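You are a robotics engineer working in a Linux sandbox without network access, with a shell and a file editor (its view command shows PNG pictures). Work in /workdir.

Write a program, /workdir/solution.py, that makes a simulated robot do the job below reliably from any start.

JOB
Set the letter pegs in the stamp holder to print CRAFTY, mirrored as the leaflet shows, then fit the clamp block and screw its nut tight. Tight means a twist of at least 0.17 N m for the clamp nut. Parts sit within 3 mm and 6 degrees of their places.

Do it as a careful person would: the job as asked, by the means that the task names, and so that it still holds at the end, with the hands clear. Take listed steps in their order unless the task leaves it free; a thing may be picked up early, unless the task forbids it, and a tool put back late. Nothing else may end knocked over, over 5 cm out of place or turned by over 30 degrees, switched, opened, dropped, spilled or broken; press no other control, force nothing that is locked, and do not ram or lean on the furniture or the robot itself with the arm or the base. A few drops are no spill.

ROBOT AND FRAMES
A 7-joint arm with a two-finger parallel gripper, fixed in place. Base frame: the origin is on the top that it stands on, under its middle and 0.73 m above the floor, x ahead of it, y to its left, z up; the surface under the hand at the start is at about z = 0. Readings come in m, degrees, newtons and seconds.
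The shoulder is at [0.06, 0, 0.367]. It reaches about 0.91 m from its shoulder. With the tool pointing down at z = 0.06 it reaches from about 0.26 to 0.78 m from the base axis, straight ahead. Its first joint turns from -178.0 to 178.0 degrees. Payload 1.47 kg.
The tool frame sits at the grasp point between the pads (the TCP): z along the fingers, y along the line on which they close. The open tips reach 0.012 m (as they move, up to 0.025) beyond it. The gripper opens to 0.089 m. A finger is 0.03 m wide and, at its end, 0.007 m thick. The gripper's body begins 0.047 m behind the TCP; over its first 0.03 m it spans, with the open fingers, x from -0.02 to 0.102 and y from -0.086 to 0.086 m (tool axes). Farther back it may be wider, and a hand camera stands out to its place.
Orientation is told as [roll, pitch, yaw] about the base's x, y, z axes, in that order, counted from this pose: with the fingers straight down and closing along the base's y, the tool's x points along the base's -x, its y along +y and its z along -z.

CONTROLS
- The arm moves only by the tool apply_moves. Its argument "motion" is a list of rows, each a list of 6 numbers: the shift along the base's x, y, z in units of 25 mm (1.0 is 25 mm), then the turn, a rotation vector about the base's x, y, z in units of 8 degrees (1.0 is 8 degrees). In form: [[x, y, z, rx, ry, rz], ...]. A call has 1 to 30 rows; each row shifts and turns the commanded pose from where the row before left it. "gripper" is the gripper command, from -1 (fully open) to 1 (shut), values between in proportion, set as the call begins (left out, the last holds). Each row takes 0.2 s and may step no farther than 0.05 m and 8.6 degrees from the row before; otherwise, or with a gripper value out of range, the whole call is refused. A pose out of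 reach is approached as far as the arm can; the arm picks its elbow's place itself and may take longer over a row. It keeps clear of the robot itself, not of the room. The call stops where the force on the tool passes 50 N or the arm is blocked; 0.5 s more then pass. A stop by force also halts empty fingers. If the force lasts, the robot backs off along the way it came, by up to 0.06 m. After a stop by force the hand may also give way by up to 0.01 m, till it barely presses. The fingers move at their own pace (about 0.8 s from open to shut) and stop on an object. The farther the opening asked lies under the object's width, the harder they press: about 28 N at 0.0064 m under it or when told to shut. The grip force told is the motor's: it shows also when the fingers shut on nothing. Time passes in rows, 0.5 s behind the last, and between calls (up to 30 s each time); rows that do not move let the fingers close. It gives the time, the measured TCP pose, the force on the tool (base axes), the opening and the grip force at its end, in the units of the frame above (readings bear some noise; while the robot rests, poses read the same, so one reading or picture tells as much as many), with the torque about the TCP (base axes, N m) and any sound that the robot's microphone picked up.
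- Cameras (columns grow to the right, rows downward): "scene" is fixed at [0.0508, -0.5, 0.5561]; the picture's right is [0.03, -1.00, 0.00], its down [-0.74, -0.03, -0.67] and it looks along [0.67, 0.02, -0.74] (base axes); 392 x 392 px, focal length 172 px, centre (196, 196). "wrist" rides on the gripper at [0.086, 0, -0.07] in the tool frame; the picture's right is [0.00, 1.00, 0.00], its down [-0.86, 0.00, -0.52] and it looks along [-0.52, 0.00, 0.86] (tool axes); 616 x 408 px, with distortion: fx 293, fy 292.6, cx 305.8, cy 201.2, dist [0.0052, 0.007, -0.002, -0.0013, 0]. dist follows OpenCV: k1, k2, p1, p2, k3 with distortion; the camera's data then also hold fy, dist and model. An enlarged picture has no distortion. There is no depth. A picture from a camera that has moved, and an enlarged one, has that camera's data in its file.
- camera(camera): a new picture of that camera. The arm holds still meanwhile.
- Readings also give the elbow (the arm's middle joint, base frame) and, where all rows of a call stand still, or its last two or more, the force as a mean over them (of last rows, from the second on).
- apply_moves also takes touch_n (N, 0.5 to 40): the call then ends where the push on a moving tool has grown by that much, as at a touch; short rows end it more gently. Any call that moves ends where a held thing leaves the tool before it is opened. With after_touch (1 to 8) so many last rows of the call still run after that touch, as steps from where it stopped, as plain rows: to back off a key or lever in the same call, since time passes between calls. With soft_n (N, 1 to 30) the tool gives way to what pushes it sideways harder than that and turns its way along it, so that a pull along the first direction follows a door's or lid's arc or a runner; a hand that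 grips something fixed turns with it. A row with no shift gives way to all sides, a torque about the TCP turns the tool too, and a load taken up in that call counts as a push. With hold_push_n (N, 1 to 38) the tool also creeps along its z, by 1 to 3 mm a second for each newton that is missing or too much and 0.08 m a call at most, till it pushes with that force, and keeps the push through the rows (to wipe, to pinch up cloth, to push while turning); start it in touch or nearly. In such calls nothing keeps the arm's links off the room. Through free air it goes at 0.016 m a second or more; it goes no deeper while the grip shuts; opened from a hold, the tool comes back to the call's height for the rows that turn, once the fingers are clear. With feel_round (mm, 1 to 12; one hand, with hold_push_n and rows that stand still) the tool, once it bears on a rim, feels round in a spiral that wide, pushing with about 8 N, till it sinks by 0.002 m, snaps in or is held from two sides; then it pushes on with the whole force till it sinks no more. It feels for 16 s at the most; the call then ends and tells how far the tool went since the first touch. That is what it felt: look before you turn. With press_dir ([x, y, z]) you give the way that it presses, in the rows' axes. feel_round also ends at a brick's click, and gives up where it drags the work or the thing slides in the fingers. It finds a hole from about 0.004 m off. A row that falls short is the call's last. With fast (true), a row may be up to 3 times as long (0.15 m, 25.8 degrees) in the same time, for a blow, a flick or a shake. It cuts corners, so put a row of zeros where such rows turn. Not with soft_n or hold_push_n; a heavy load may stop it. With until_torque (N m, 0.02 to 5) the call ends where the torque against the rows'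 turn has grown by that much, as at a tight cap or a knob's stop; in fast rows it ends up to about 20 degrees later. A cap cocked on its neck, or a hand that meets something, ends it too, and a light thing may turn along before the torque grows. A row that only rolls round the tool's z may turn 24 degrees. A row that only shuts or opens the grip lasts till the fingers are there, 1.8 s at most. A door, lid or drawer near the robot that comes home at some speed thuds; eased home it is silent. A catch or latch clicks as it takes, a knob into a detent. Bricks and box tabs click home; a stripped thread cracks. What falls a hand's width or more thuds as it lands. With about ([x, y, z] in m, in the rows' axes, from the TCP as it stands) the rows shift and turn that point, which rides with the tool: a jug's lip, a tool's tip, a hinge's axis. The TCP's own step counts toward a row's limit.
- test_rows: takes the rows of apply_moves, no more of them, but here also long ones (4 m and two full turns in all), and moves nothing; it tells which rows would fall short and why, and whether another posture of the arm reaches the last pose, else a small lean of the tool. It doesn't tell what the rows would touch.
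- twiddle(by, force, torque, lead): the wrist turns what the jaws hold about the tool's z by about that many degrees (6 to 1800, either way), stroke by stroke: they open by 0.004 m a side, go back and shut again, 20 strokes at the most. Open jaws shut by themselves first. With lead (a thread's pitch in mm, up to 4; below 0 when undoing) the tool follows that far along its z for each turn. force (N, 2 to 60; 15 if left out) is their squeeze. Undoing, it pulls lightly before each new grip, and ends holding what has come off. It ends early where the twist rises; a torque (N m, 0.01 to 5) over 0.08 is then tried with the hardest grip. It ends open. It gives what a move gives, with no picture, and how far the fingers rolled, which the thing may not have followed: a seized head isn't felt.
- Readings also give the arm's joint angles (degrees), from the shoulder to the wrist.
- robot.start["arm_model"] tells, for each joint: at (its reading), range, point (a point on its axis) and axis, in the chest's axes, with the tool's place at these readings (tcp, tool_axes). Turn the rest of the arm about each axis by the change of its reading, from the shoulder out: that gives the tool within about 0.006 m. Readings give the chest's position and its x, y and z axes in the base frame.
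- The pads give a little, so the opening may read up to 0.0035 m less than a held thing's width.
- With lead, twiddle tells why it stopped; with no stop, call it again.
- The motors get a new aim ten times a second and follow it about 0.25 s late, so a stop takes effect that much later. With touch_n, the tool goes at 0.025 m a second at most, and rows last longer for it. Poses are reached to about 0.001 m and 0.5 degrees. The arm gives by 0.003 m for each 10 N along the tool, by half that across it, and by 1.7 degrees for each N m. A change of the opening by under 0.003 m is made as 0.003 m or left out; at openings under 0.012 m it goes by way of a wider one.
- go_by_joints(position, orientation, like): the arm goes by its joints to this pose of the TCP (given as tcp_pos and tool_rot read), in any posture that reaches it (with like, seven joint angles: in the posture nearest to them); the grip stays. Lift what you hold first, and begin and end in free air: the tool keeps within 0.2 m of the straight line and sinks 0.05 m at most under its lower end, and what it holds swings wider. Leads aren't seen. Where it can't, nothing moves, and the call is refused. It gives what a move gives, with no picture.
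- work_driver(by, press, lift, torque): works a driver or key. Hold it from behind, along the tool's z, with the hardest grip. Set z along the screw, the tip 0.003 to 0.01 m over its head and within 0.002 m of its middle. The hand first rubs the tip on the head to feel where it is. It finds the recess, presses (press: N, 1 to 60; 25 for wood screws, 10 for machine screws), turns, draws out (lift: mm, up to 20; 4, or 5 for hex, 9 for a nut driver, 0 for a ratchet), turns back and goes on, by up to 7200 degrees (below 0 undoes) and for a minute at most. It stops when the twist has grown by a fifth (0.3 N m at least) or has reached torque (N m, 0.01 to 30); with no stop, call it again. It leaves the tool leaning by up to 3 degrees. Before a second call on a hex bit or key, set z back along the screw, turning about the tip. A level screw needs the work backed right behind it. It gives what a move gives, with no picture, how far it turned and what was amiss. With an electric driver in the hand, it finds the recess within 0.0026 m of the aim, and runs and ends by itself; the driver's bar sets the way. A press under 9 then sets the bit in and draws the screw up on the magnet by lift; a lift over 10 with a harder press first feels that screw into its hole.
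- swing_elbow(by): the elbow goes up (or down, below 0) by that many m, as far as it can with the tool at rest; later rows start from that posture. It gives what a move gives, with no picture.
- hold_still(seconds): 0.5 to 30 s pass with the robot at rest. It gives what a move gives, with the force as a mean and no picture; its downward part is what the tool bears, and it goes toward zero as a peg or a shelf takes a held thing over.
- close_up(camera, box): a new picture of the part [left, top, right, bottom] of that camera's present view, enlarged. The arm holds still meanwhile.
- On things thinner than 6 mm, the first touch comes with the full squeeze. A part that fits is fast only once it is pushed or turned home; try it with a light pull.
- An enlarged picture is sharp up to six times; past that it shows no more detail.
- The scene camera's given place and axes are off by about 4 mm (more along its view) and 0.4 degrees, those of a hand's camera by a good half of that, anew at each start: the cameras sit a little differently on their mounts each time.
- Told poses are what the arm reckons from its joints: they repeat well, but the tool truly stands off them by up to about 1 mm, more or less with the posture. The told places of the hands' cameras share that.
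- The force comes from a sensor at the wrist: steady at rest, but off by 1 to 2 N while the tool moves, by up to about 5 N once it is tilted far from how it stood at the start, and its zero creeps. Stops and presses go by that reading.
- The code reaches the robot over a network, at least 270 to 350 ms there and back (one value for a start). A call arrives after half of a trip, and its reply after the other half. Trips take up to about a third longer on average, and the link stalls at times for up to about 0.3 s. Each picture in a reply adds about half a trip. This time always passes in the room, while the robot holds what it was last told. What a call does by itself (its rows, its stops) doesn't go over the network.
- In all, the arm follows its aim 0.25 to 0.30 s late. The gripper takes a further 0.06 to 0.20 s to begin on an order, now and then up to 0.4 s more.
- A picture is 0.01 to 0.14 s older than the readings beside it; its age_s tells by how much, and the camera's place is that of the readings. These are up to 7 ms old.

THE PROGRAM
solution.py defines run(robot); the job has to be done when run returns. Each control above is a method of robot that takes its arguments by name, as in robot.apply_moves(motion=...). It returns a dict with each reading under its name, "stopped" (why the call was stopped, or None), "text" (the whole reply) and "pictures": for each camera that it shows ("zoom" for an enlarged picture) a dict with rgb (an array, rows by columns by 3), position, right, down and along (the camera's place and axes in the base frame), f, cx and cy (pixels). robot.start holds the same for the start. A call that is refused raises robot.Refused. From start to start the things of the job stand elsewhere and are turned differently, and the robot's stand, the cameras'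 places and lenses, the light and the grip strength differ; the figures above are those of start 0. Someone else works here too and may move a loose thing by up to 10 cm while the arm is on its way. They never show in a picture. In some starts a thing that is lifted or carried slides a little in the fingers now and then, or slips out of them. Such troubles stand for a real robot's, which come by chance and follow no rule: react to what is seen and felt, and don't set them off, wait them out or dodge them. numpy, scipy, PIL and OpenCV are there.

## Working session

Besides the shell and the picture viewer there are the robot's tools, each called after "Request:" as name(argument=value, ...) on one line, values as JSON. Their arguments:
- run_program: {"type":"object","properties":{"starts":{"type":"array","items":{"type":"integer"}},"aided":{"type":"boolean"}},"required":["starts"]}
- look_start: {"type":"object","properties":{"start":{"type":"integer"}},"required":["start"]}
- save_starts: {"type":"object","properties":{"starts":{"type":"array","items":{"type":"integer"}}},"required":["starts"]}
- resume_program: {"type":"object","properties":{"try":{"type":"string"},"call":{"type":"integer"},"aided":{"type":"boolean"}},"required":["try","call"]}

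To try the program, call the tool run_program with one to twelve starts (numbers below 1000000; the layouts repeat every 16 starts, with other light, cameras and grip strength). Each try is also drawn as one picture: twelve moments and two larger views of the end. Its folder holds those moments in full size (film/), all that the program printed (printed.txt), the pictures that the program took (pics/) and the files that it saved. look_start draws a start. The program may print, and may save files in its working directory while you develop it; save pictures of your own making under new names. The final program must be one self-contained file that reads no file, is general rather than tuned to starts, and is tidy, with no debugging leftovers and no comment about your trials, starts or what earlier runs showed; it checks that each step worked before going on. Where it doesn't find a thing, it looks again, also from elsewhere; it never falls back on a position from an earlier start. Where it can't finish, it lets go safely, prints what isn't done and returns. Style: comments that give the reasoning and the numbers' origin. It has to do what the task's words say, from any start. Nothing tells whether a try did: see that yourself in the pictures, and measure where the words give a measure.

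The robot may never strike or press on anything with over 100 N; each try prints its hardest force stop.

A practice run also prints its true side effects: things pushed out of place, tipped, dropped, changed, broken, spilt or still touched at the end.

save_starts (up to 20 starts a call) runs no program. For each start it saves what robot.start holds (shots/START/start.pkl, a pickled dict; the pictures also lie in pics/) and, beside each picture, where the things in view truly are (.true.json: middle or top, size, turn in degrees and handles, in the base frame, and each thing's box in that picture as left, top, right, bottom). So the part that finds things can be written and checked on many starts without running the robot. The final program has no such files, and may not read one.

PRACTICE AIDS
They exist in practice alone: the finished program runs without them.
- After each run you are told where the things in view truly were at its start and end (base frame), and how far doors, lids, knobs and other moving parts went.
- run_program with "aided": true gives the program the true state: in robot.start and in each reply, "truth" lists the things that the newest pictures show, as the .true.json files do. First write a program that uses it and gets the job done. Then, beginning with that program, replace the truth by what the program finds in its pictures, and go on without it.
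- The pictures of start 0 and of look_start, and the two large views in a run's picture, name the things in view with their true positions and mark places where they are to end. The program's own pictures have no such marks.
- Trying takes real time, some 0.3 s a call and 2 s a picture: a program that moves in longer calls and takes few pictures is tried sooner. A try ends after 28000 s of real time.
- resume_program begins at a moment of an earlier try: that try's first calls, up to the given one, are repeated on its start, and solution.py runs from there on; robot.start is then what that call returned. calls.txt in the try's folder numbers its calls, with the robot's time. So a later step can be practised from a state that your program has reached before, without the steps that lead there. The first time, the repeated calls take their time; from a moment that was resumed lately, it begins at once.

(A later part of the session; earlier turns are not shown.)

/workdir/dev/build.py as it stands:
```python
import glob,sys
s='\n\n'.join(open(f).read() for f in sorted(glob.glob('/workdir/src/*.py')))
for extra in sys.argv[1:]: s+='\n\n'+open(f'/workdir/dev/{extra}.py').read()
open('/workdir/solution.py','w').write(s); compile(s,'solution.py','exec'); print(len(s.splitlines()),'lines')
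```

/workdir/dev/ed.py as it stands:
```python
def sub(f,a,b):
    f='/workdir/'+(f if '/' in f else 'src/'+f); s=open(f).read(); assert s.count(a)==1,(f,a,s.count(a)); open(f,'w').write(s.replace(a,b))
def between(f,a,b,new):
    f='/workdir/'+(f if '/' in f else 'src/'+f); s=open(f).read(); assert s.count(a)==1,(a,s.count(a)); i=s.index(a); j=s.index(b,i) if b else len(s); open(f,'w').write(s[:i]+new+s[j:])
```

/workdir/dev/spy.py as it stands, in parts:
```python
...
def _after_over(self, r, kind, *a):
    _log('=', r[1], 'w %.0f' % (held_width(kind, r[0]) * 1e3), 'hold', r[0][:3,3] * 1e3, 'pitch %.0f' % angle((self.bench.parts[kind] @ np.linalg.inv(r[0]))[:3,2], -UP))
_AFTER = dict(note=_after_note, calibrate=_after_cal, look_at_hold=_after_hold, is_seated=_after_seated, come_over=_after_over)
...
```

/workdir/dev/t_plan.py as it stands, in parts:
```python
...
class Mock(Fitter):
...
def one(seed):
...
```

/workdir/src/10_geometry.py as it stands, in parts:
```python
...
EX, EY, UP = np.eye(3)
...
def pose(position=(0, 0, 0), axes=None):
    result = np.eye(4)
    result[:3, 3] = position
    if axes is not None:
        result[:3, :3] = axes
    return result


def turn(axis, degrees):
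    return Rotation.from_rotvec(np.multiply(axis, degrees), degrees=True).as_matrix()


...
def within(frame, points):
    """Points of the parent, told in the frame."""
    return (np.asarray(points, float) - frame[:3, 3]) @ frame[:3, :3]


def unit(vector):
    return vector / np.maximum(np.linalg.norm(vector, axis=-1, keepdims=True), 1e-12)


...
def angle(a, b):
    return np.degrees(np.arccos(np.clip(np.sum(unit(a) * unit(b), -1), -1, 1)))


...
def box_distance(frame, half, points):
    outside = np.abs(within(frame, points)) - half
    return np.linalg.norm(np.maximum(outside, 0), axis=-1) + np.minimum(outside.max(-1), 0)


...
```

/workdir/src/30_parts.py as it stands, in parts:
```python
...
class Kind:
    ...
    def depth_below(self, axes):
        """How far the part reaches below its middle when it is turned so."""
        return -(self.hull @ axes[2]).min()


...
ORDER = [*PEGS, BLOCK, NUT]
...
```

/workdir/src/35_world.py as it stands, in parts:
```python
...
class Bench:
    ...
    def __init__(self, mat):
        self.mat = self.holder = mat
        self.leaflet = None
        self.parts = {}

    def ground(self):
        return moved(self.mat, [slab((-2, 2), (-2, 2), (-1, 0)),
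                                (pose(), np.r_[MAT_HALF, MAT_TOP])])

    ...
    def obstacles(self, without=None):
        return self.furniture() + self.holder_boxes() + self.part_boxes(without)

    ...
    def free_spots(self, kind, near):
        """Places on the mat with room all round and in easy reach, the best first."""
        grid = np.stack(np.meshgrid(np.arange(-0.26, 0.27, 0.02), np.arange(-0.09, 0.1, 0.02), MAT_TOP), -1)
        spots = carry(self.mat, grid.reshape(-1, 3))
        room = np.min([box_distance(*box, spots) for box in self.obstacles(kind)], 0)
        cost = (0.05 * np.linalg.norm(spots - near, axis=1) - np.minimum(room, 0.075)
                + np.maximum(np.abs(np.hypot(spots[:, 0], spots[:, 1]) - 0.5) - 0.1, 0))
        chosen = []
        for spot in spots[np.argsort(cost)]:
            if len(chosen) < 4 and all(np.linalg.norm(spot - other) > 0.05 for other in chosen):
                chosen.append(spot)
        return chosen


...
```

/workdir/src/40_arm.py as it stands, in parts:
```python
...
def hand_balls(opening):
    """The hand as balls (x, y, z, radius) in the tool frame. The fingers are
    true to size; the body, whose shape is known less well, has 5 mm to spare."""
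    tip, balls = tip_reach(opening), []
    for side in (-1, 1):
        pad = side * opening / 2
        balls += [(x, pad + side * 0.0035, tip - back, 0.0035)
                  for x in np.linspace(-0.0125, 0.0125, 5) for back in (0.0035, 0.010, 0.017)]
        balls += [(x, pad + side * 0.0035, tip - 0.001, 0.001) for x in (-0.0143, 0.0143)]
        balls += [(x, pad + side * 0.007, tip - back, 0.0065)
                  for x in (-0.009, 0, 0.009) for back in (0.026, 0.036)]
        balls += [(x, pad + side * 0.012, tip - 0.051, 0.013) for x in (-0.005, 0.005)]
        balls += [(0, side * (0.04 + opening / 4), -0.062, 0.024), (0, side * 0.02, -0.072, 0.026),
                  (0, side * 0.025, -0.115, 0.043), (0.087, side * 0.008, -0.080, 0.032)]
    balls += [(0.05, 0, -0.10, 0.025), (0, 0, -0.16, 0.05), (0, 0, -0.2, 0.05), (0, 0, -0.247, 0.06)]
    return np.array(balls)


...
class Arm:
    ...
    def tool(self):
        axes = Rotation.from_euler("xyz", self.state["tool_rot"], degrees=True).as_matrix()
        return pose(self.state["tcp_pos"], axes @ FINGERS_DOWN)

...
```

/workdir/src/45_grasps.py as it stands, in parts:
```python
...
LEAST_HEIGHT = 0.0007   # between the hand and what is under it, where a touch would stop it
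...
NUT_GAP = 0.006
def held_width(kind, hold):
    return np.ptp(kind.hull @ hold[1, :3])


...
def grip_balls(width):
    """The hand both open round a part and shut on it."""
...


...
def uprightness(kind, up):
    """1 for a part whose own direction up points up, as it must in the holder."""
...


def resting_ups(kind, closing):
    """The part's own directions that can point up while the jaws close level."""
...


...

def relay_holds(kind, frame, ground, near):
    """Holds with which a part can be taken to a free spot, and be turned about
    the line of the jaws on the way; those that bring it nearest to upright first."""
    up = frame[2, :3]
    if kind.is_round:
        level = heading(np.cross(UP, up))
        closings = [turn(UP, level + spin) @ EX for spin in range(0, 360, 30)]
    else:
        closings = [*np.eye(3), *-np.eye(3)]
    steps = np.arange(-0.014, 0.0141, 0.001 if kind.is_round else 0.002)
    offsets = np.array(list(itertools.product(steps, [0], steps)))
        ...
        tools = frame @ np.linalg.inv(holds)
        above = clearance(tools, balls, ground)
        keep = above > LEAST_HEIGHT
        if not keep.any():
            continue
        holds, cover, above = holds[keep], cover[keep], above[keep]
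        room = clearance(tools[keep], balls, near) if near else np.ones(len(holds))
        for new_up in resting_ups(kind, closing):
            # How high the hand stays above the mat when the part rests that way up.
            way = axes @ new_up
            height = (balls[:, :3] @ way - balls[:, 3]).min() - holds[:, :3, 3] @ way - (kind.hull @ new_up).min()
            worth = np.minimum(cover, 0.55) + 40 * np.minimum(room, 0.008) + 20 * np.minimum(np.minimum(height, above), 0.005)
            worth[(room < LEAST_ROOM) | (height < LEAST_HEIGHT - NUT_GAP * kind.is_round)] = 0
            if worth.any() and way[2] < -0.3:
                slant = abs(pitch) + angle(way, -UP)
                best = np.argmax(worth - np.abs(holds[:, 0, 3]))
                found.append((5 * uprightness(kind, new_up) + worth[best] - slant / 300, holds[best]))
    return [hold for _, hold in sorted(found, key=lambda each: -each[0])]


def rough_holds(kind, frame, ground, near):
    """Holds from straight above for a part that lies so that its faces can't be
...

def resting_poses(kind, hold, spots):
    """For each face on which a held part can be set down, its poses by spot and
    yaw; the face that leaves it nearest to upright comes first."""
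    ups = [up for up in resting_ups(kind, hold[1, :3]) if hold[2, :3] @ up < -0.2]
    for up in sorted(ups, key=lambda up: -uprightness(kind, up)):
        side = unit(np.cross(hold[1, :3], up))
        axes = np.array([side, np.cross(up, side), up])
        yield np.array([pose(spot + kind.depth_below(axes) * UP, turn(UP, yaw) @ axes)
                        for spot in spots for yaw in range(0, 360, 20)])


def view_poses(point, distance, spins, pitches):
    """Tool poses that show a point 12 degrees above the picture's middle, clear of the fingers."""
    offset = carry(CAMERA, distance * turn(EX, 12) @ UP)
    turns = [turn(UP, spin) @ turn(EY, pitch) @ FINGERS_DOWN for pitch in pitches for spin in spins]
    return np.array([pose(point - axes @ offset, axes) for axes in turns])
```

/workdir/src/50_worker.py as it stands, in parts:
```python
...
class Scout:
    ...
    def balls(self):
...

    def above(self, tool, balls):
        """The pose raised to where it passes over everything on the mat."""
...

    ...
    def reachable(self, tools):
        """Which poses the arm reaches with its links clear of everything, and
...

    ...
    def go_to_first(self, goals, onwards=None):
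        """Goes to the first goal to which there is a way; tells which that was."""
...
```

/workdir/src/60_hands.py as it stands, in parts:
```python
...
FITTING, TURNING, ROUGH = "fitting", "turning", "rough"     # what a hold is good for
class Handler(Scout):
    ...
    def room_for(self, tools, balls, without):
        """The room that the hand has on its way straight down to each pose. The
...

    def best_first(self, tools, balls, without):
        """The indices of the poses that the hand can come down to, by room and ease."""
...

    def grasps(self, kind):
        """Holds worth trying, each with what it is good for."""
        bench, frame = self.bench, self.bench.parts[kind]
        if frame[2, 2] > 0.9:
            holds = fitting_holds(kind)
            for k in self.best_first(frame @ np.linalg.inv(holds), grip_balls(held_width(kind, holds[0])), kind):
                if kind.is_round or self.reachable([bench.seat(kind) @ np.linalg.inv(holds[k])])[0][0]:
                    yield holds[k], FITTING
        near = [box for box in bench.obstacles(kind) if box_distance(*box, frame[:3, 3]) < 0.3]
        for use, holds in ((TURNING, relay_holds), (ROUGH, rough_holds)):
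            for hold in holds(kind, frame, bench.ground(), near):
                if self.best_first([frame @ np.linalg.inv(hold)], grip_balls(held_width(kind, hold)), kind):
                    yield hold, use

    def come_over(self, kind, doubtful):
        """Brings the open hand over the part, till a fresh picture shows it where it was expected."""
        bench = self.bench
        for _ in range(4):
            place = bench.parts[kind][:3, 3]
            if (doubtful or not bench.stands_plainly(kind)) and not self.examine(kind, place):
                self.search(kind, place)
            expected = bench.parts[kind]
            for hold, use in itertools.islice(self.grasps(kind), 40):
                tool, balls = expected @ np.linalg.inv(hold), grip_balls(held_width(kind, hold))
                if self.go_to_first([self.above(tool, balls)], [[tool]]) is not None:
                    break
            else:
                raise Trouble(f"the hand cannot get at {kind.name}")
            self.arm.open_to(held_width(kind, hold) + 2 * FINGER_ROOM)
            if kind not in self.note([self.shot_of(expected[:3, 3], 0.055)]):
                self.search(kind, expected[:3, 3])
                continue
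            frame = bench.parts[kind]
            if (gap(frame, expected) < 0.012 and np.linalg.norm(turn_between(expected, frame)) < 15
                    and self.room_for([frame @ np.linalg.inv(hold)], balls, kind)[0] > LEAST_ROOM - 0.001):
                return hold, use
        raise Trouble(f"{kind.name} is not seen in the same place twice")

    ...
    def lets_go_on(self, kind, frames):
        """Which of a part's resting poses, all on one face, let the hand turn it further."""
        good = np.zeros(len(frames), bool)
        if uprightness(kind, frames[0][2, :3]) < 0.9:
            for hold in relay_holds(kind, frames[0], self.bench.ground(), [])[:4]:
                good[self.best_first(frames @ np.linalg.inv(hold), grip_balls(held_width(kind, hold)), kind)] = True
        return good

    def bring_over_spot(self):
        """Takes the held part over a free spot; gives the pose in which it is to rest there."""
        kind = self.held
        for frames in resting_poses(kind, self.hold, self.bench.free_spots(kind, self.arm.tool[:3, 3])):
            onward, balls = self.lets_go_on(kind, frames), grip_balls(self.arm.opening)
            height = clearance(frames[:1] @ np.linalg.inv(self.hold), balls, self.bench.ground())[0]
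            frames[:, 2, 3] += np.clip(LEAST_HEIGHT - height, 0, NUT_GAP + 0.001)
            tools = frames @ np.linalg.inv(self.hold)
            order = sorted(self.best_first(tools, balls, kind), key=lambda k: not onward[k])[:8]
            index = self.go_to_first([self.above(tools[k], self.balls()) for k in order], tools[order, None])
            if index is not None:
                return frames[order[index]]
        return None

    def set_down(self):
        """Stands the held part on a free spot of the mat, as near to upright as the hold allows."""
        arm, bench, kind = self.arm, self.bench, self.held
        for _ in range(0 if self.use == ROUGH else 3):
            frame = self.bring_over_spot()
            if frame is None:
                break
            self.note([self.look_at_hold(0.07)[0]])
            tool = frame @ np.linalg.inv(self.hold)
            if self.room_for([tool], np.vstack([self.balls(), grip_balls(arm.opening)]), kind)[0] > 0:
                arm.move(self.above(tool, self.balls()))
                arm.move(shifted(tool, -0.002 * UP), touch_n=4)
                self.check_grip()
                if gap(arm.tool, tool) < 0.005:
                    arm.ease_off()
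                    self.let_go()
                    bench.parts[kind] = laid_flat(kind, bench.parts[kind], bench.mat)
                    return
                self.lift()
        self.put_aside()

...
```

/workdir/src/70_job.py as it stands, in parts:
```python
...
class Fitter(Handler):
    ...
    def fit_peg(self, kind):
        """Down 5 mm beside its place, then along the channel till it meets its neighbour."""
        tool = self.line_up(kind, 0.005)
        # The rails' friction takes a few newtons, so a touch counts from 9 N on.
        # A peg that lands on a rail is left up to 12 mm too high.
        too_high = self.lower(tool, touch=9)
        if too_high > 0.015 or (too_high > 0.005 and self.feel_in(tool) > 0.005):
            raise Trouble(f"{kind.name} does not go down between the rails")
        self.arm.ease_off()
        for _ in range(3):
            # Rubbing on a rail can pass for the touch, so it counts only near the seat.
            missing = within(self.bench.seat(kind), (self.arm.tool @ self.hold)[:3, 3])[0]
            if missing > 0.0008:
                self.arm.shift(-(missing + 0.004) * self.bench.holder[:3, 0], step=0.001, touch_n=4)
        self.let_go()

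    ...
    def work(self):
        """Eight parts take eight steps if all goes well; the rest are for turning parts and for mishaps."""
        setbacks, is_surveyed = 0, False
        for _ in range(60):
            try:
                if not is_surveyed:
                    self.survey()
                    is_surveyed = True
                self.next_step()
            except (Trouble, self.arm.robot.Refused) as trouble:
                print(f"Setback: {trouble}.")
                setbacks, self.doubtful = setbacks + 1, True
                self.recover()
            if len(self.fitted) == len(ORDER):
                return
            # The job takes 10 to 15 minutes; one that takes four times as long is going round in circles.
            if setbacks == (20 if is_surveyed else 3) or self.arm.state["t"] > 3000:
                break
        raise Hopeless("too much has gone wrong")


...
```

Request:
run_program(starts=[32], aided=true)

```text
start 32: the program ran to its end; ended at 119 s after 57 calls; force stops 0; side effects: none; picture: runs/029_start32/film.png
truly, at the start (base frame, m): red letter peg middle [0.423, -0.393, 0.024], turned 19.0 degrees; white letter peg middle [0.474, -0.45, 0.018], turned 168.0 degrees; orange letter peg middle [0.262, -0.421, 0.024], turned 118.0 degrees; blue letter peg middle [0.286, -0.466, 0.024], turned -115.0 degrees; yellow letter peg middle [0.167, -0.508, 0.018], turned 116.0 degrees; green letter peg middle [0.27, -0.211, 0.024], turned -82.0 degrees; clamp block middle [0.266, -0.299, 0.016], turned -130.0 degrees; clamp nut middle [0.155, -0.642, 0.006], turned -39.0 degrees; stamp holder middle [0.33, -0.455, 0.033], turned -90.0 degrees; stamp project board middle [0.33, -0.455, 0.007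], turned -90.0 degrees; pink letter peg middle [0.26, -0.595, 0.024], turned -90.0 degrees; purple letter peg middle [0.4, -0.225, 0.024], turned 0.0 degrees
truly, at the end (base frame, m): red letter peg middle [0.423, -0.393, 0.024], turned 19.0 degrees; white letter peg middle [0.474, -0.45, 0.018], turned 168.0 degrees; blue letter peg middle [0.286, -0.466, 0.024], turned -115.0 degrees; clamp block middle [0.266, -0.299, 0.016], turned -130.0 degrees; clamp nut middle [0.081, -0.626, 0.006], turned -39.0 degrees; pink letter peg middle [0.26, -0.595, 0.024], turned -90.0 degrees; stamp holder middle [0.33, -0.455, 0.033], turned -90.0 degrees; stamp project board middle [0.33, -0.455, 0.007], turned -90.0 degrees; stamp leaflet middle [0.624, -0.459, 0.133], turned -90.0 degrees; sample on an easel middle [0.61, -0.827, 0.119], turned -102.0 degrees; purple letter peg middle [0.4, -0.225, 0.024], turned 0.0 degrees
[[-0.   -1.   -0.  ]
 [-0.34  0.   -0.94]
 [ 0.94  0.   -0.34]]
h 0.040 s 0.000 z 0.0347 touch peg top in tool [-12.4   0.  -38.5] [ 0.2 -0.2  2.4]
h 0.055 s 0.000 z 0.0376 touch peg top in tool [-20.   -0.4 -50.9] [0.1 0.3 0.7]
h 0.070 s 0.000 z 0.0354 touch peg top in tool [-23.8   0.3 -66.5] [-0.   0.3  4.6]
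h 0.085 s 0.000 z 0.0564 touch peg top in tool [-48.2  -0.6 -71.9] [-0.   0.   0.2]
h 0.100 s 0.000 z 0.0590 touch peg top in tool [-56.6   0.9 -86.1] [0.  0.1 0.4]
h 0.115 s 0.000 z 0.0552 touch peg top in tool [ -57.2    0.2 -101.5] [0.1 0.4 0.8]
h 0.130 s 0.000 z 0.0488 touch peg top in tool [ -57.2    0.5 -117.8] [ 0.3 -0.   0.8]
h 0.150 s 0.000 z 0.0330 free peg top in tool [ -48.5    1.2 -142. ] [-0.1  0.2  0.2]
h 0.170 s 0.000 z 0.0327 free peg top in tool [ -54.8   -0.  -160.3] [-0.1  0.1  0.1]
h 0.190 s 0.000 z 0.0329 free peg top in tool [-6.200e+01 -1.000e-01 -1.795e+02] [0.4 0.2 0.2]
h 0.210 s 0.000 z 0.0330 free peg top in tool [ -68.6    0.2 -198.4] [-0.   0.3 -0.2]
h 0.100 s 0.020 z 0.0590 touch peg top in tool [-56.3 -20.1 -85.3] [-0.5 -0.2  0.9]
h 0.100 s 0.035 z 0.0329 free peg top in tool [-31.  -35.4 -94.7] [-0.1  0.1  0.3]
h 0.100 s 0.050 z 0.0328 free peg top in tool [-30.9 -50.9 -94.7] [-0.1  0.1 -0.1]
h 0.100 s 0.065 z 0.0342 touch peg top in tool [-32.1 -65.3 -95.1] [0.2 0.1 2. ]
h 0.100 s -0.020 z 0.0339 free peg top in tool [-32.2  20.5 -95.4] [-0.2  0.1  0.1]
h 0.100 s -0.035 z 0.0359 free peg top in tool [-34.   35.2 -94. ] [-0.3 -0.1  0.3]
h 0.100 s -0.050 z 0.0346 free peg top in tool [-32.7  50.8 -93.8] [ 0.2  0.2 -0. ]
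```

```bash
cd /workdir; cat > /tmp/e.py <<'EOF'
exec(open('/workdir/dev/ed.py').read())
sub('40_arm.py','''    balls += [(0.05, 0, -0.10, 0.025),''','''    # A boss stands 56 mm out from the body on the side away from the camera.
    balls += [(-0.046, y, z, 0.013) for y in (-0.012, 0) for z in (-0.091, -0.104, -0.117)]
    balls += [(0.05, 0, -0.10, 0.025),''')
sub('60_hands.py','''    def bring_over_spot(self):
        """Takes the held part over a free spot; gives the pose in which it is to rest there."""
        kind = self.held
        for frames in resting_poses(kind, self.hold, self.bench.free_spots(kind, self.arm.tool[:3, 3])):''','''    def bring_over_spot(self, spots):
        """Takes the held part over one of the spots; gives the pose in which it is to rest there."""
        kind = self.held
        for frames in resting_poses(kind, self.hold, spots):''')
sub('60_hands.py','''        for _ in range(0 if self.use == ROUGH else 3):
            frame = self.bring_over_spot()
            if frame is None:
                break
''','''        spots = [] if self.use == ROUGH else bench.free_spots(kind, arm.tool[:3, 3])
        while spots:
            frame = self.bring_over_spot(spots)
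            if frame is None:
                break
            # Should something be in the way here, the next try goes elsewhere.
            spots = [spot for spot in spots if np.linalg.norm(spot[:2] - frame[:2, 3]) > 0.01]
''')
sub('70_job.py','''        for _ in range(60):''','''        for _ in range(90):''')
sub('70_job.py','''one that takes four times as long is going round in circles.
            if setbacks == (20 if is_surveyed else 3) or self.arm.state["t"] > 3000:''','''one that takes five times as long is going round in circles.
            if setbacks == (25 if is_surveyed else 3) or self.arm.state["t"] > 4500:''')
EOF
python /tmp/e.py; python dev/build.py; cat dev/t_plan.py
```

```text
1900 lines
# kinematic mock: how many relays till a part can be fitted. t_plan.py seed count
exec(open('/workdir/dev/load.py').read())
from multiprocessing import Pool
C=pickle.load(open('/workdir/data/calib.pkl','rb'))
class R:
    class Refused(Exception): pass
    def __init__(s,n): s.start=pickle.load(open(f'/workdir/shots/{n}/start.pkl','rb')); s.st=dict(s.start); s.chain=Chain(s.start)
    def apply_moves(s,motion,gripper=None,**k):
        st=s.st=dict(s.st,stopped=None); Rm=Rotation.from_euler('xyz',st['tool_rot'],degrees=True); p=np.array(st['tcp_pos'])
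        for r in motion: p=p+np.array(r[:3])*.025; Rm=Rotation.from_rotvec(np.array(r[3:])*8,degrees=True)*Rm
        st['tcp_pos']=p; st['tool_rot']=Rm.as_euler('xyz',degrees=True)
        j,g,e,w=s.chain.solve([pose(p,Rm.as_matrix()@FINGERS_DOWN)]); st['joint angles']=j[0]; st['elbow']=e[0]
        if gripper is not None: st['gripper_width']=st['gripper_width']-2*FINGER_ROOM if gripper>=1 else (1-gripper)/2*FULL_OPENING
        return st
    def test_rows(s,**k): return ''
class Mock(Fitter):
    def note(s,shots): return s.bench.parts
    def examine(s,*a): return True
    def shot_of(s,*a): return None
    def look_at_hold(s,*a): return None,True
    def put_aside(s): raise Trouble('put aside (%s)'%s.use)
def one(seed):
    rng=np.random.default_rng(seed); n=seed%16; d=data(n); h,mount,g=C[n]; mat=h.copy(); mat[2,3]=0
    T=d['truth']['stamp leaflet']; B=Bench(mat); B.holder=h; B.leaflet=flat_pose(*T['centre'][:2],0,T['yaw'])@pose((0,-.1,0))
    kind=ORDER[rng.choice([0,3,5,6,6,7,7]) if len(sys.argv)<4 else int(sys.argv[3])]
    for k in KINDS:
        t=d['truth'][true_name(k)]; B.parts[k]=B.seat(k) if k in ORDER[:ORDER.index(kind)] else flat_pose(*t['centre'],t['yaw'])
    while True:
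        f=laid_flat(kind,pose(carry(mat,(rng.uniform(-.3,.3),rng.uniform(-.17,.13),0))*(1,1,0)+(0,0,.02),Rotation.random(random_state=rng).as_matrix()),mat)
        if min(box_distance(*b,carry(f,kind.hull)).min() for b in B.obstacles(kind))>0.001 and abs(beyond_mat(mat,f[:3,3]))>.02: break
    if len(sys.argv)>4:
        kind=ORDER[seed//16]
        for k in ORDER: t=d['truth'][true_name(k)]; B.parts[k]=B.seat(k) if k in ORDER[:seed//16] else laid_flat(k,flat_pose(*t['centre'],t['yaw'])@pose(axes=turn(EX,90*(t['tilt']>45))),mat)
        f=B.parts[kind]
    B.parts[kind]=f; room=min(box_distance(*b,carry(f,kind.hull)).min() for b in B.obstacles(kind))
    W=Mock(R(n)); W.bench=B; W.arm.follow([]); ups=[]; t=time.time(); msg=''
    try:
        for _ in range(7):
            ups.append(int(round(B.parts[kind][2,2]))); W.pick(kind,False)
            if W.use==FITTING: break
            W.set_down()
    except Trouble as e: msg=str(e)
    return seed,kind.name,ups,msg,np.round(within(mat,f[:3,3])[:2],2),'r %.2f room %.0f t %.0f'%(np.hypot(*f[:2,3]),room*1e3,time.time()-t)
if __name__=='__main__':
    import collections,os
    res=Pool(os.cpu_count()).map(one,range(int(sys.argv[1]),int(sys.argv[1])+int(sys.argv[2])))
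    print(collections.Counter((r[1].split()[0 if 'peg' in r[1] else 1],str(r[2]),r[3]) for r in res))
    for r in res:
        if r[3] or len(r[2])>3-r[2][0]: print(*r)
```

```bash
cd /workdir; nproc; export OMP_NUM_THREADS=1 OPENBLAS_NUM_THREADS=1; time python dev/t_plan.py 0 160 2>&1 | cut -c1-900 | tail -20
```

```text
2
Counter({('block', '[0, 1]', ''): 32, ('peg', '[0, 1]', ''): 27, ('nut', '[0, 1]', ''): 20, ('block', '[1]', ''): 12, ('peg', '[-1, 0, 1]', ''): 11, ('nut', '[1]', ''): 9, ('peg', '[0, 0, 1]', ''): 9, ('nut', '[0, 0, 1]', ''): 6, ('block', '[1, 1]', ''): 6, ('nut', '[0, 0, 0, 0, 0, 0, 0]', ''): 5, ('peg', '[1]', ''): 5, ('peg', '[1, 1]', ''): 4, ('nut', '[-1, -1, 0, 0, 0, 0, 0]', ''): 2, ('nut', '[-1, -1, 0, 1]', ''): 2, ('block', '[0, 0, 1]', ''): 2, ('nut', '[-1, 0, 0, 0, 0, 0, 0]', ''): 2, ('nut', '[-1, 0, 1]', ''): 2, ('nut', '[0]', 'the hand cannot get at clamp nut'): 1, ('peg', '[0, 0, 0, 0, 0, 0, 0]', ''): 1, ('nut', '[1, 1]', ''): 1, ('nut', '[0]', 'put aside (rough)'): 1})
2 clamp nut [-1, -1, 0, 0, 0, 0, 0]  [-0.12  0.07] r 0.42 room 45 t 26
10 clamp nut [0, 0, 0, 0, 0, 0, 0]  [-0.18  0.08] r 0.43 room 35 t 17
26 clamp nut [0, 0, 0, 0, 0, 0, 0]  [-0.2 -0. ] r 0.35 room 54 t 17
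39 clamp nut [0] the hand cannot get at clamp nut [-0.16 -0.1 ] r 0.23 room 2 t 2
48 peg Y [0, 0, 0, 0, 0, 0, 0]  [0.02 0.06] r 0.61 room 23 t 11
50 clamp nut [-1, 0, 0, 0, 0, 0, 0]  [ 0.2  -0.01] r 0.65 room 63 t 19
72 clamp nut [0, 0, 0, 0, 0, 0, 0]  [-0.27 -0.08] r 0.20 room 49 t 19
86 clamp nut [0, 0, 0, 0, 0, 0, 0]  [-0.19  0.01] r 0.38 room 42 t 17
99 clamp nut [-1, 0, 0, 0, 0, 0, 0]  [-0.07 -0.09] r 0.42 room 50 t 20
136 clamp nut [0, 0, 0, 0, 0, 0, 0]  [-0.15  0.06] r 0.37 room 57 t 17
143 clamp nut [-1, -1, 0, 0, 0, 0, 0]  [-0.23 -0.04] r 0.26 room 85 t 26
146 clamp nut [0] put aside (rough) [-0.07 -0.04] r 0.38 room 4 t 2
real	3m59.859s
user	7m4.249s
sys	0m19.713s
```

```bash
cd /workdir; export OMP_NUM_THREADS=1; cat > /tmp/d.py <<'EOF'
import sys
seeds=[int(a) for a in sys.argv[1:]]; sys.argv=['x','0','1']
src=open('/workdir/dev/t_plan.py').read().split("if __name__")[0].replace('range(7)','range(3)'); exec(src)
_co=Mock.come_over
def co(s,kind,d):
    fr=s.bench.parts[kind]; near=[b for b in s.bench.obstacles(kind) if box_distance(*b,fr[:3,3])<.3]
    H=relay_holds(kind,fr,s.bench.ground(),near)
    for h in H[:7]:
        t=fr@np.linalg.inv(h); b=grip_balls(held_width(kind,h))
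        print('   hold',np.round(h[:3,3]*1e3),'pitch %.0f cam %+.1f'%(angle(t[:3,2],-UP),t[2,0]),'room %.1f'%(s.room_for([t],b,kind)[0]*1e3),'reach',s.reachable([t])[0][0], 'up in tool',np.round(h[:3,2],2))
    r=_co(s,kind,d); t=fr@np.linalg.inv(r[0]); print(' took',r[1],np.round(r[0][:3,3]*1e3),'pitch %.0f'%angle(t[:3,2],-UP), 'at',np.round(within(s.bench.mat,fr[:3,3]),2)); return r
Mock.come_over=co
for n in seeds: print(one(n))
EOF
python /tmp/d.py 26 48
```

```text
   hold [-8.  0. 21.] pitch 20 cam -0.3 room 3.0 reach True up in tool [ 0.94  0.   -0.34]
   hold [-3.  0. 22.] pitch 30 cam -0.5 room 3.0 reach True up in tool [ 0.87  0.   -0.5 ]
   hold [-1.  0. 23.] pitch 40 cam -0.6 room 2.8 reach True up in tool [ 0.77  0.   -0.64]
   hold [-2.  0. 23.] pitch 50 cam +0.8 room 3.4 reach False up in tool [-0.64  0.   -0.77]
   hold [-0.  0. 18.] pitch 0 cam -0.0 room 7.4 reach True up in tool [ 1.  0. -0.]
   hold [-0.  0. 18.] pitch 0 cam +0.0 room 7.4 reach True up in tool [-1.  0. -0.]
   hold [-0.  0. 20.] pitch 10 cam +0.2 room 7.0 reach True up in tool [0.98 0.   0.17]
 took turning [-8.  0. 21.] pitch 20 at [-0.2  -0.    0.02]
   hold [-8.  0. 21.] pitch 20 cam -0.3 room 3.0 reach True up in tool [ 0.94  0.   -0.34]
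   hold [-3.  0. 22.] pitch 30 cam -0.5 room 3.0 reach True up in tool [ 0.87  0.   -0.5 ]
   hold [-1.  0. 23.] pitch 40 cam -0.6 room 2.8 reach True up in tool [ 0.77  0.   -0.64]
   hold [-2.  0. 23.] pitch 50 cam +0.8 room 3.4 reach True up in tool [-0.64  0.   -0.77]
   hold [-4.  0. 21.] pitch 60 cam +0.9 room 3.0 reach True up in tool [-0.5   0.   -0.87]
   hold [-0.  0. 18.] pitch 0 cam +0.0 room 7.4 reach True up in tool [ 1.  0. -0.]
   hold [-0.  0. 18.] pitch 0 cam -0.0 room 7.4 reach True up in tool [-1.  0. -0.]
 took turning [-8.  0. 21.] pitch 20 at [-0.14  0.09  0.02]
   hold [-8.  0. 21.] pitch 20 cam -0.3 room 3.0 reach True up in tool [ 0.94  0.   -0.34]
   hold [-3.  0. 22.] pitch 30 cam -0.5 room 3.0 reach True up in tool [ 0.87  0.   -0.5 ]
   hold [-1.  0. 23.] pitch 40 cam -0.6 room 2.8 reach True up in tool [ 0.77  0.   -0.64]
   hold [-2.  0. 23.] pitch 50 cam +0.8 room 3.4 reach True up in tool [-0.64  0.   -0.77]
   hold [-4.  0. 21.] pitch 60 cam +0.9 room 3.0 reach True up in tool [-0.5   0.   -0.87]
   hold [-0.  0. 18.] pitch 0 cam +0.0 room 7.4 reach True up in tool [ 1.  0. -0.]
   hold [-0.  0. 18.] pitch 0 cam -0.0 room 7.4 reach True up in tool [-1.  0. -0.]
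 took turning [-8.  0. 21.] pitch 20 at [-0.14  0.09  0.02]
(26, 'clamp nut', [0, 0, 0], '', array([-0.2, -0. ]), 'r 0.35 room 54 t 11')
   hold [-2.  0. 25.] pitch 20 cam -0.3 room 4.4 reach True up in tool [ 0.94  0.   -0.34]
   hold [ 0.  0. 25.] pitch 30 cam -0.5 room 2.7 reach True up in tool [ 0.87  0.   -0.5 ]
   hold [ 2.  0. 27.] pitch 40 cam -0.6 room 3.4 reach True up in tool [ 0.77  0.   -0.64]
   hold [ 0.  0. 22.] pitch 0 cam +0.0 room 8.0 reach True up in tool [0. 1. 0.]
   hold [ 0.  0. 22.] pitch 0 cam +0.0 room 8.0 reach True up in tool [ 0. -1.  0.]
   hold [-2.  0. 21.] pitch 0 cam +0.0 room 6.0 reach True up in tool [1. 0. 0.]
   hold [ 2.  0. 21.] pitch 0 cam +0.0 room 6.0 reach True up in tool [-1. -0.  0.]
 took turning [-2.  0. 25.] pitch 20 at [0.02 0.06 0.01]
   hold [-2.  0. 25.] pitch 20 cam -0.3 room 4.4 reach True up in tool [ 0.94  0.   -0.34]
   hold [-4.  0. 27.] pitch 50 cam +0.8 room 3.0 reach True up in tool [-0.64 -0.   -0.77]
   hold [ 0.  0. 22.] pitch 0 cam +0.0 room 8.0 reach True up in tool [0. 1. 0.]
   hold [ 0.  0. 22.] pitch 0 cam +0.0 room 8.0 reach True up in tool [ 0. -1.  0.]
   hold [-2.  0. 21.] pitch 0 cam +0.0 room 6.0 reach True up in tool [ 1.  0. -0.]
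   hold [-2.  0. 21.] pitch 0 cam +0.0 room 6.0 reach True up in tool [-1. -0. -0.]
   hold [ 4.  0. 22.] pitch 10 cam -0.2 room 6.2 reach True up in tool [0. 1. 0.]
 took turning [-2.  0. 25.] pitch 20 at [-0.14  0.09  0.01]
   hold [-2.  0. 25.] pitch 20 cam -0.3 room 4.4 reach True up in tool [ 0.94  0.   -0.34]
   hold [ 0.  0. 25.] pitch 30 cam -0.5 room 2.7 reach True up in tool [ 0.87  0.   -0.5 ]
   hold [ 4.  0. 25.] pitch 40 cam -0.6 room 3.1 reach True up in tool [ 0.77  0.   -0.64]
   hold [-6.  0. 25.] pitch 50 cam +0.8 room 3.3 reach True up in tool [-0.64 -0.   -0.77]
   hold [ 0.  0. 22.] pitch 0 cam +0.0 room 8.0 reach True up in tool [0. 1. 0.]
   hold [ 0.  0. 22.] pitch 0 cam +0.0 room 8.0 reach True up in tool [-0. -1.  0.]
   hold [-2.  0. 21.] pitch 0 cam +0.0 room 6.0 reach True up in tool [ 1.  0. -0.]
 took turning [-2.  0. 25.] pitch 20 at [-0.14  0.09  0.01]
(48, 'peg Y', [0, 0, 0], '', array([0.02, 0.06]), 'r 0.61 room 23 t 6')
```

```bash
cd /workdir; export OMP_NUM_THREADS=1; cat > /tmp/e.py <<'EOF'
exec(open('/workdir/dev/ed.py').read())
sub('45_grasps.py','''def relay_holds(kind, frame, ground, near):
    """Holds with which a part can be taken to a free spot, and be turned about
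    the line of the jaws on the way; those that bring it nearest to upright first."""''','''def hand_height(kind, holds, balls, up):
    """How high the hand stays above the mat when the part rests with its own
    direction up pointing up. The holds differ in their places only."""
    way = holds[0, :3, :3] @ up
    return (balls[:, :3] @ way - balls[:, 3]).min() - holds[:, :3, 3] @ way - (kind.hull @ up).min()


def relay_holds(kind, frame, ground, near):
    """Holds with which a part can be taken to a free spot, and be turned about
    the line of the jaws on the way, each with the part's direction that is then
    to point up; those that bring it nearest to upright come first."""''')
sub('45_grasps.py','''            # How high the hand stays above the mat when the part rests that way up.
            way = axes @ new_up
            height = (balls[:, :3] @ way - balls[:, 3]).min() - holds[:, :3, 3] @ way - (kind.hull @ new_up).min()
''','''            way, height = axes @ new_up, hand_height(kind, holds, balls, new_up)
''')
sub('45_grasps.py','''                best = np.argmax(worth - np.abs(holds[:, 0, 3]))
                found.append((5 * uprightness(kind, new_up) + worth[best] - slant / 300, holds[best]))
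    return [hold for _, hold in sorted(found, key=lambda each: -each[0])]''','''                k = np.argmax(worth - np.abs(holds[:, 0, 3]))
                found.append((5 * uprightness(kind, new_up) + worth[k] - slant / 300, holds[k], new_up))
    return [each[1:] for each in sorted(found, key=lambda each: -each[0])]''')
between('45_grasps.py','def resting_poses(','def view_poses(','''def resting_poses(kind, hold, up, spots):
    """The poses, by spot and yaw, in which a held part can be let go with its own direction up pointing up."""
    side = unit(np.cross(hold[1, :3], up))
    axes = np.array([side, np.cross(up, side), up])
    lacking = LEAST_HEIGHT - hand_height(kind, hold[None], grip_balls(held_width(kind, hold)), up)[0]
    height = kind.depth_below(axes) + np.clip(lacking, 0, NUT_GAP + 0.001)
    return np.array([pose(spot + height * UP, turn(UP, yaw) @ axes) for spot in spots for yaw in range(0, 360, 20)])


''')
sub('60_hands.py','''    def grasps(self, kind):''','''    def can_hold(self, kind, hold, frames):
        """The indices of those poses of a part at which the hand can take or leave it with this hold."""
        return self.best_first(frames @ np.linalg.inv(hold), grip_balls(held_width(kind, hold)), kind)

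    def grasps(self, kind):''')
between('60_hands.py','''        for use, holds in ((TURNING, relay_holds)''','''    def come_over(''','''        spots = bench.free_spots(kind, frame[:3, 3])
        for hold, up in relay_holds(kind, frame, bench.ground(), near):
            if self.can_hold(kind, hold, frame[None]) and self.can_hold(kind, hold, resting_poses(kind, hold, up, spots)):
                yield hold, TURNING
        for hold in rough_holds(kind, frame, bench.ground(), near):
            if self.can_hold(kind, hold, frame[None]):
                yield hold, ROUGH

''')
sub('60_hands.py','''            for hold in relay_holds(kind, frames[0], self.bench.ground(), [])[:4]:
                good[self.best_first(frames @ np.linalg.inv(hold), grip_balls(held_width(kind, hold)), kind)] = True
''','''            for hold, _ in relay_holds(kind, frames[0], self.bench.ground(), [])[:4]:
                good[self.can_hold(kind, hold, frames)] = True
''')
between('60_hands.py','''        kind = self.held
        for frames in resting_poses(''','''            index = self.go_to_first([self.above(tools[k], self.balls()) for k in order], tools[order, None])''','''        kind, hold = self.held, self.hold
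        ups = [up for up in resting_ups(kind, hold[1, :3]) if hold[2, :3] @ up < -0.2]
        for up in sorted(ups, key=lambda up: -uprightness(kind, up)):
            frames = resting_poses(kind, hold, up, spots)
            onward, tools = self.lets_go_on(kind, frames), frames @ np.linalg.inv(hold)
            order = sorted(self.can_hold(kind, hold, frames), key=lambda k: not onward[k])[:8]
''')
sub('35_world.py','len(chosen) < 4','len(chosen) < 6')
EOF
python /tmp/e.py; python dev/build.py; sed -i 's/for h in H\[:7\]/for h,_ in H[:4]/' /tmp/d.py; python /tmp/d.py 26 48
```

```text
1910 lines
   hold [-8.  0. 21.] pitch 20 cam -0.3 room 3.0 reach True up in tool [ 0.94  0.   -0.34]
   hold [-3.  0. 22.] pitch 30 cam -0.5 room 3.0 reach True up in tool [ 0.87  0.   -0.5 ]
   hold [-1.  0. 23.] pitch 40 cam -0.6 room 2.8 reach True up in tool [ 0.77  0.   -0.64]
   hold [-2.  0. 23.] pitch 50 cam +0.8 room 3.4 reach False up in tool [-0.64  0.   -0.77]
 took turning [-8.  0. 21.] pitch 20 at [-0.2  -0.    0.02]
   hold [-0.  0. 19.] pitch 0 cam +0.0 room 3.5 reach True up in tool [ 0.  0. -1.]
   hold [-0.  0. 19.] pitch 0 cam +0.0 room 3.5 reach True up in tool [ 0.  0. -1.]
   hold [-0.  0. 19.] pitch 0 cam -0.0 room 3.5 reach True up in tool [ 0.  0. -1.]
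   hold [-0.  0. 19.] pitch 0 cam +0.0 room 3.5 reach False up in tool [ 0.  0. -1.]
 took fitting [ 0.  0. 22.] pitch 0 at [ 0.24 -0.09  0.01]
(26, 'clamp nut', [0, 1], '', array([-0.2, -0. ]), 'r 0.35 room 54 t 8')
   hold [-2.  0. 25.] pitch 20 cam -0.3 room 4.4 reach True up in tool [ 0.94  0.   -0.34]
   hold [ 0.  0. 25.] pitch 30 cam -0.5 room 2.7 reach True up in tool [ 0.87  0.   -0.5 ]
   hold [ 2.  0. 27.] pitch 40 cam -0.6 room 3.4 reach True up in tool [ 0.77  0.   -0.64]
   hold [ 0.  0. 22.] pitch 0 cam +0.0 room 8.0 reach True up in tool [0. 1. 0.]
 took turning [-2.  0. 25.] pitch 20 at [0.02 0.06 0.01]
   hold [ 0.  0. 13.] pitch 0 cam +0.0 room 7.0 reach True up in tool [-0.  0. -1.]
   hold [ 0.  0. 13.] pitch 0 cam +0.0 room 7.0 reach True up in tool [-0.  0. -1.]
   hold [ 0.  0. 13.] pitch 0 cam +0.0 room 7.0 reach False up in tool [ 0. -0. -1.]
   hold [ 0.  0. 13.] pitch 0 cam +0.0 room 7.0 reach True up in tool [ 0. -0. -1.]
 took fitting [10.  0. 25.] pitch 0 at [-0.08 -0.09  0.02]
(48, 'peg Y', [0, 1], '', array([0.02, 0.06]), 'r 0.61 room 23 t 3')
```

```bash
cd /workdir; export OMP_NUM_THREADS=1 OPENBLAS_NUM_THREADS=1; cp -r src backup/src_$(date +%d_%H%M); time python dev/t_plan.py 0 240 2>&1 | cut -c1-900 | tail -20
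```

```text
Counter({('block', '[0, 1]', ''): 45, ('peg', '[0, 1]', ''): 41, ('nut', '[0, 1]', ''): 32, ('block', '[1]', ''): 18, ('peg', '[-1, 0, 1]', ''): 17, ('peg', '[0, 0, 1]', ''): 16, ('nut', '[0, 0, 1]', ''): 13, ('nut', '[-1, 0, 1]', ''): 11, ('nut', '[1]', ''): 10, ('peg', '[1]', ''): 9, ('block', '[1, 1]', ''): 7, ('peg', '[1, 1]', ''): 6, ('nut', '[-1, -1, 0, 1]', ''): 5, ('block', '[0, 0, 1]', ''): 3, ('nut', '[0]', 'put aside (rough)'): 3, ('nut', '[0]', 'the hand cannot get at clamp nut'): 1, ('peg', '[-1, 0, 1, 1, 1, 1, 1]', ''): 1, ('nut', '[1, 1]', ''): 1, ('peg', '[0, 0, 0, 0, 0, 0, 0]', ''): 1})
39 clamp nut [0] the hand cannot get at clamp nut [-0.16 -0.1 ] r 0.23 room 2 t 2
77 peg Y [-1, 0, 1, 1, 1, 1, 1]  [ 0.03 -0.1 ] r 0.43 room 8 t 11
146 clamp nut [0] put aside (rough) [-0.07 -0.04] r 0.38 room 4 t 2
161 clamp nut [0] put aside (rough) [ 0.13 -0.1 ] r 0.52 room 7 t 1
226 clamp nut [0] put aside (rough) [-0.27  0.07] r 0.33 room 18 t 2
233 peg Y [0, 0, 0, 0, 0, 0, 0]  [-0.07 -0.11] r 0.32 room 62 t 12
real	4m55.949s
user	8m56.289s
sys	0m20.023s
```

```bash
cd /workdir; export OMP_NUM_THREADS=1; cat >> /tmp/d.py <<'EOF'
EOF
sed -i 's/range(3)/range(4)/; s/for h,_ in H\[:4\]/for h,u in H[:3]/; s/.up in tool.,np.round(h\[:3,2\],2))/"up",np.round(u,1),"landings",len(s.can_hold(kind,h,resting_poses(kind,h,u,s.bench.free_spots(kind,fr[:3,3])))))/' /tmp/d.py; python /tmp/d.py 77 233
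```

```text
   hold [-8.  0. 19.] pitch 30 cam -0.5 room 4.5 reach True up [-0. -1. -0.] landings 17
   hold [ 4.  0. 23.] pitch 50 cam +0.8 room 5.3 reach True up [-0. -1. -0.] landings 42
   hold [-6.  0. 21.] pitch 40 cam -0.6 room 4.7 reach True up [-0. -1. -0.] landings 49
 took turning [-8.  0. 19.] pitch 30 at [ 0.03 -0.1   0.03]
   hold [ 0.  0. 23.] pitch 30 cam -0.5 room 3.0 reach True up [0. 0. 1.] landings 21
   hold [-2.  0. 23.] pitch 20 cam -0.3 room 4.5 reach True up [0. 0. 1.] landings 10
   hold [ 4.  0. 23.] pitch 40 cam -0.6 room 3.6 reach True up [0. 0. 1.] landings 52
 took turning [ 0.  0. 23.] pitch 30 at [0.1  0.09 0.02]
   hold [ 0.  0. 13.] pitch 0 cam +0.0 room 7.0 reach True up [0. 0. 1.] landings 99
   hold [ 0.  0. 15.] pitch 0 cam +0.0 room 9.0 reach False up [0. 0. 1.] landings 99
   hold [ 0.  0. 13.] pitch 0 cam -0.0 room 7.0 reach True up [-0. -0.  1.] landings 99
 took turning [ 0.  0. 13.] pitch 0 at [0.26 0.09 0.02]
   hold [ 0.  0. 15.] pitch 0 cam +0.0 room 9.0 reach True up [0. 0. 1.] landings 99
   hold [ 0.  0. 15.] pitch 0 cam +0.0 room 9.0 reach False up [0. 0. 1.] landings 99
   hold [ 0.  0. 15.] pitch 0 cam +0.0 room 9.0 reach True up [-0. -0.  1.] landings 99
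 took turning [ 0.  0. 15.] pitch 0 at [0.26 0.09 0.02]
(77, 'peg Y', [-1, 0, 1, 1], '', array([ 0.03, -0.1 ]), 'r 0.43 room 8 t 11')
   hold [ 0.  0. 22.] pitch 0 cam +0.0 room 8.0 reach True up [-1. -0. -0.] landings 100
   hold [ 0.  0. 22.] pitch 0 cam +0.0 room 8.0 reach True up [-1. -0. -0.] landings 100
   hold [ 2.  0. 21.] pitch 0 cam +0.0 room 6.0 reach True up [-1. -0. -0.] landings 100
 took turning [ 0.  0. 22.] pitch 0 at [-0.07 -0.11  0.01]
   hold [-2.  0. 25.] pitch 20 cam -0.3 room 4.4 reach False up [0. 0. 1.] landings 8
   hold [ 0.  0. 25.] pitch 30 cam -0.5 room 2.7 reach False up [0. 0. 1.] landings 20
   hold [ 4.  0. 25.] pitch 40 cam -0.6 room 3.1 reach True up [0. 0. 1.] landings 41
 took turning [ 0.  0. 22.] pitch 0 at [ 0.02 -0.09  0.01]
   hold [-2.  0. 25.] pitch 20 cam -0.3 room 4.4 reach False up [0. 0. 1.] landings 8
   hold [ 0.  0. 25.] pitch 30 cam -0.5 room 2.7 reach False up [0. 0. 1.] landings 20
   hold [ 4.  0. 25.] pitch 40 cam -0.6 room 3.1 reach True up [0. 0. 1.] landings 41
 took turning [ 0.  0. 22.] pitch 0 at [ 0.02 -0.09  0.01]
   hold [-2.  0. 25.] pitch 20 cam -0.3 room 4.4 reach False up [0. 0. 1.] landings 8
   hold [ 0.  0. 25.] pitch 30 cam -0.5 room 2.7 reach False up [0. 0. 1.] landings 20
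   hold [ 4.  0. 25.] pitch 40 cam -0.6 room 3.1 reach True up [0. 0. 1.] landings 41
 took turning [ 0.  0. 22.] pitch 0 at [ 0.02 -0.09  0.01]
(233, 'peg Y', [0, 0, 0, 0], '', array([-0.07, -0.11]), 'r 0.32 room 62 t 11')
```

```bash
cd /workdir; export OMP_NUM_THREADS=1; cat > /tmp/e.py <<'EOF'
exec(open('/workdir/dev/ed.py').read())
sub('35_world.py','''        self.parts = {}
''','''        self.parts = {}
        self.spots_tried = {kind: [] for kind in ORDER}
''')
sub('35_world.py','''        """Places on the mat with room all round and in easy reach, the best first."""''','''        """Places on the mat with room all round and in easy reach, the best first.
        Those tried last for this part are left out: something may be amiss there."""''')
sub('35_world.py','''            if len(chosen) < 6 and all(np.linalg.norm(spot - other) > 0.05 for other in chosen):''','''            others = chosen + self.spots_tried[kind][-3:]
            if len(chosen) < 6 and all(np.linalg.norm(spot[:2] - other[:2]) > 0.05 for other in others):''')
sub('60_hands.py','''    def bring_over_spot(self, spots):
        """Takes the held part over one of the spots; gives the pose in which it is to rest there."""
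        kind, hold = self.held, self.hold
''','''    def bring_over_spot(self):
        """Takes the held part over a free spot; gives the pose in which it is to rest there."""
        kind, hold = self.held, self.hold
        spots = self.bench.free_spots(kind, self.arm.tool[:3, 3])
''')
sub('60_hands.py','''        spots = [] if self.use == ROUGH else bench.free_spots(kind, arm.tool[:3, 3])
        while spots:
            frame = self.bring_over_spot(spots)
            if frame is None:
                break
            # Should something be in the way here, the next try goes elsewhere.
            spots = [spot for spot in spots if np.linalg.norm(spot[:2] - frame[:2, 3]) > 0.01]
''','''        for _ in range(0 if self.use == ROUGH else 3):
            frame = self.bring_over_spot()
            if frame is None:
                break
            bench.spots_tried[kind].append(frame[:3, 3])
''')
EOF
python /tmp/e.py; python dev/build.py; python /tmp/d.py 77 233 | grep -v "   hold"; time python dev/t_plan.py 0 128 0 x 2>&1 | cut -c1-700 | tail; time python dev/t_plan.py 1000 160 2>&1 | cut -c1-900 | tail
```

```text
1912 lines
 took turning [-8.  0. 19.] pitch 30 at [ 0.03 -0.1   0.03]
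 took turning [ 0.  0. 23.] pitch 30 at [0.1  0.09 0.02]
 took turning [ 0.  0. 13.] pitch 0 at [0.26 0.09 0.02]
 took fitting [10.  0. 25.] pitch 0 at [0.24 0.03 0.02]
(77, 'peg Y', [-1, 0, 1, 1], '', array([ 0.03, -0.1 ]), 'r 0.43 room 8 t 10')
 took turning [ 0.  0. 22.] pitch 0 at [-0.07 -0.11  0.01]
 took turning [ 0.  0. 22.] pitch 0 at [ 0.02 -0.09  0.01]
 took turning [-2.  0. 25.] pitch 20 at [ 0.22 -0.05  0.01]
 took fitting [-10.  -0.  25.] pitch 0 at [ 0.08 -0.09  0.02]
(233, 'peg Y', [0, 0, 0, 1], '', array([-0.07, -0.11]), 'r 0.32 room 62 t 9')
Counter({('peg', '[1]', ''): 75, ('nut', '[1]', ''): 13, ('peg', '[1, 1]', ''): 12, ('block', '[1]', ''): 12, ('peg', '[0, 1]', ''): 8, ('block', '[1, 1]', ''): 3, ('nut', '[1, 1]', ''): 3, ('peg', '[0, 0, 1]', ''): 1, ('block', '[0, 1]', ''): 1})
Counter({('block', '[0, 1]', ''): 35, ('peg', '[0, 1]', ''): 27, ('nut', '[0, 1]', ''): 27, ('peg', '[1]', ''): 13, ('peg', '[-1, 0, 1]', ''): 11, ('block', '[1]', ''): 10, ('nut', '[0, 0, 1]', ''): 9, ('peg', '[0, 0, 1]', ''): 8, ('nut', '[1]', ''): 7, ('nut', '[-1, 0, 1]', ''): 3, ('peg', '[1, 1]', ''): 3, ('nut', '[-1, -1, 0, 1]', ''): 2, ('nut', '[0]', 'put aside (rough)'): 2, ('block', '[0, 0, 1]', ''): 1, ('block', '[1, 1]', ''): 1, ('nut', '[0, 0, 0, 1]', ''): 1})
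1133 clamp nut [0] put aside (rough) [-0.22  0.1 ] r 0.76 room 13 t 1
1135 clamp nut [0] put aside (rough) [-0.02  0.05] r 0.44 room 11 t 2
1149 clamp nut [0, 0, 0, 1]  [0.19 0.08] r 0.46 room 94 t 7
real	0m32.860s
user	0m54.540s
sys	0m3.224s

real	2m43.214s
user	4m43.118s
sys	0m8.824s
```

```bash
cd /workdir; cp -r src backup/src_$(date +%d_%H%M); python dev/build.py spy
```

```text
1992 lines
```

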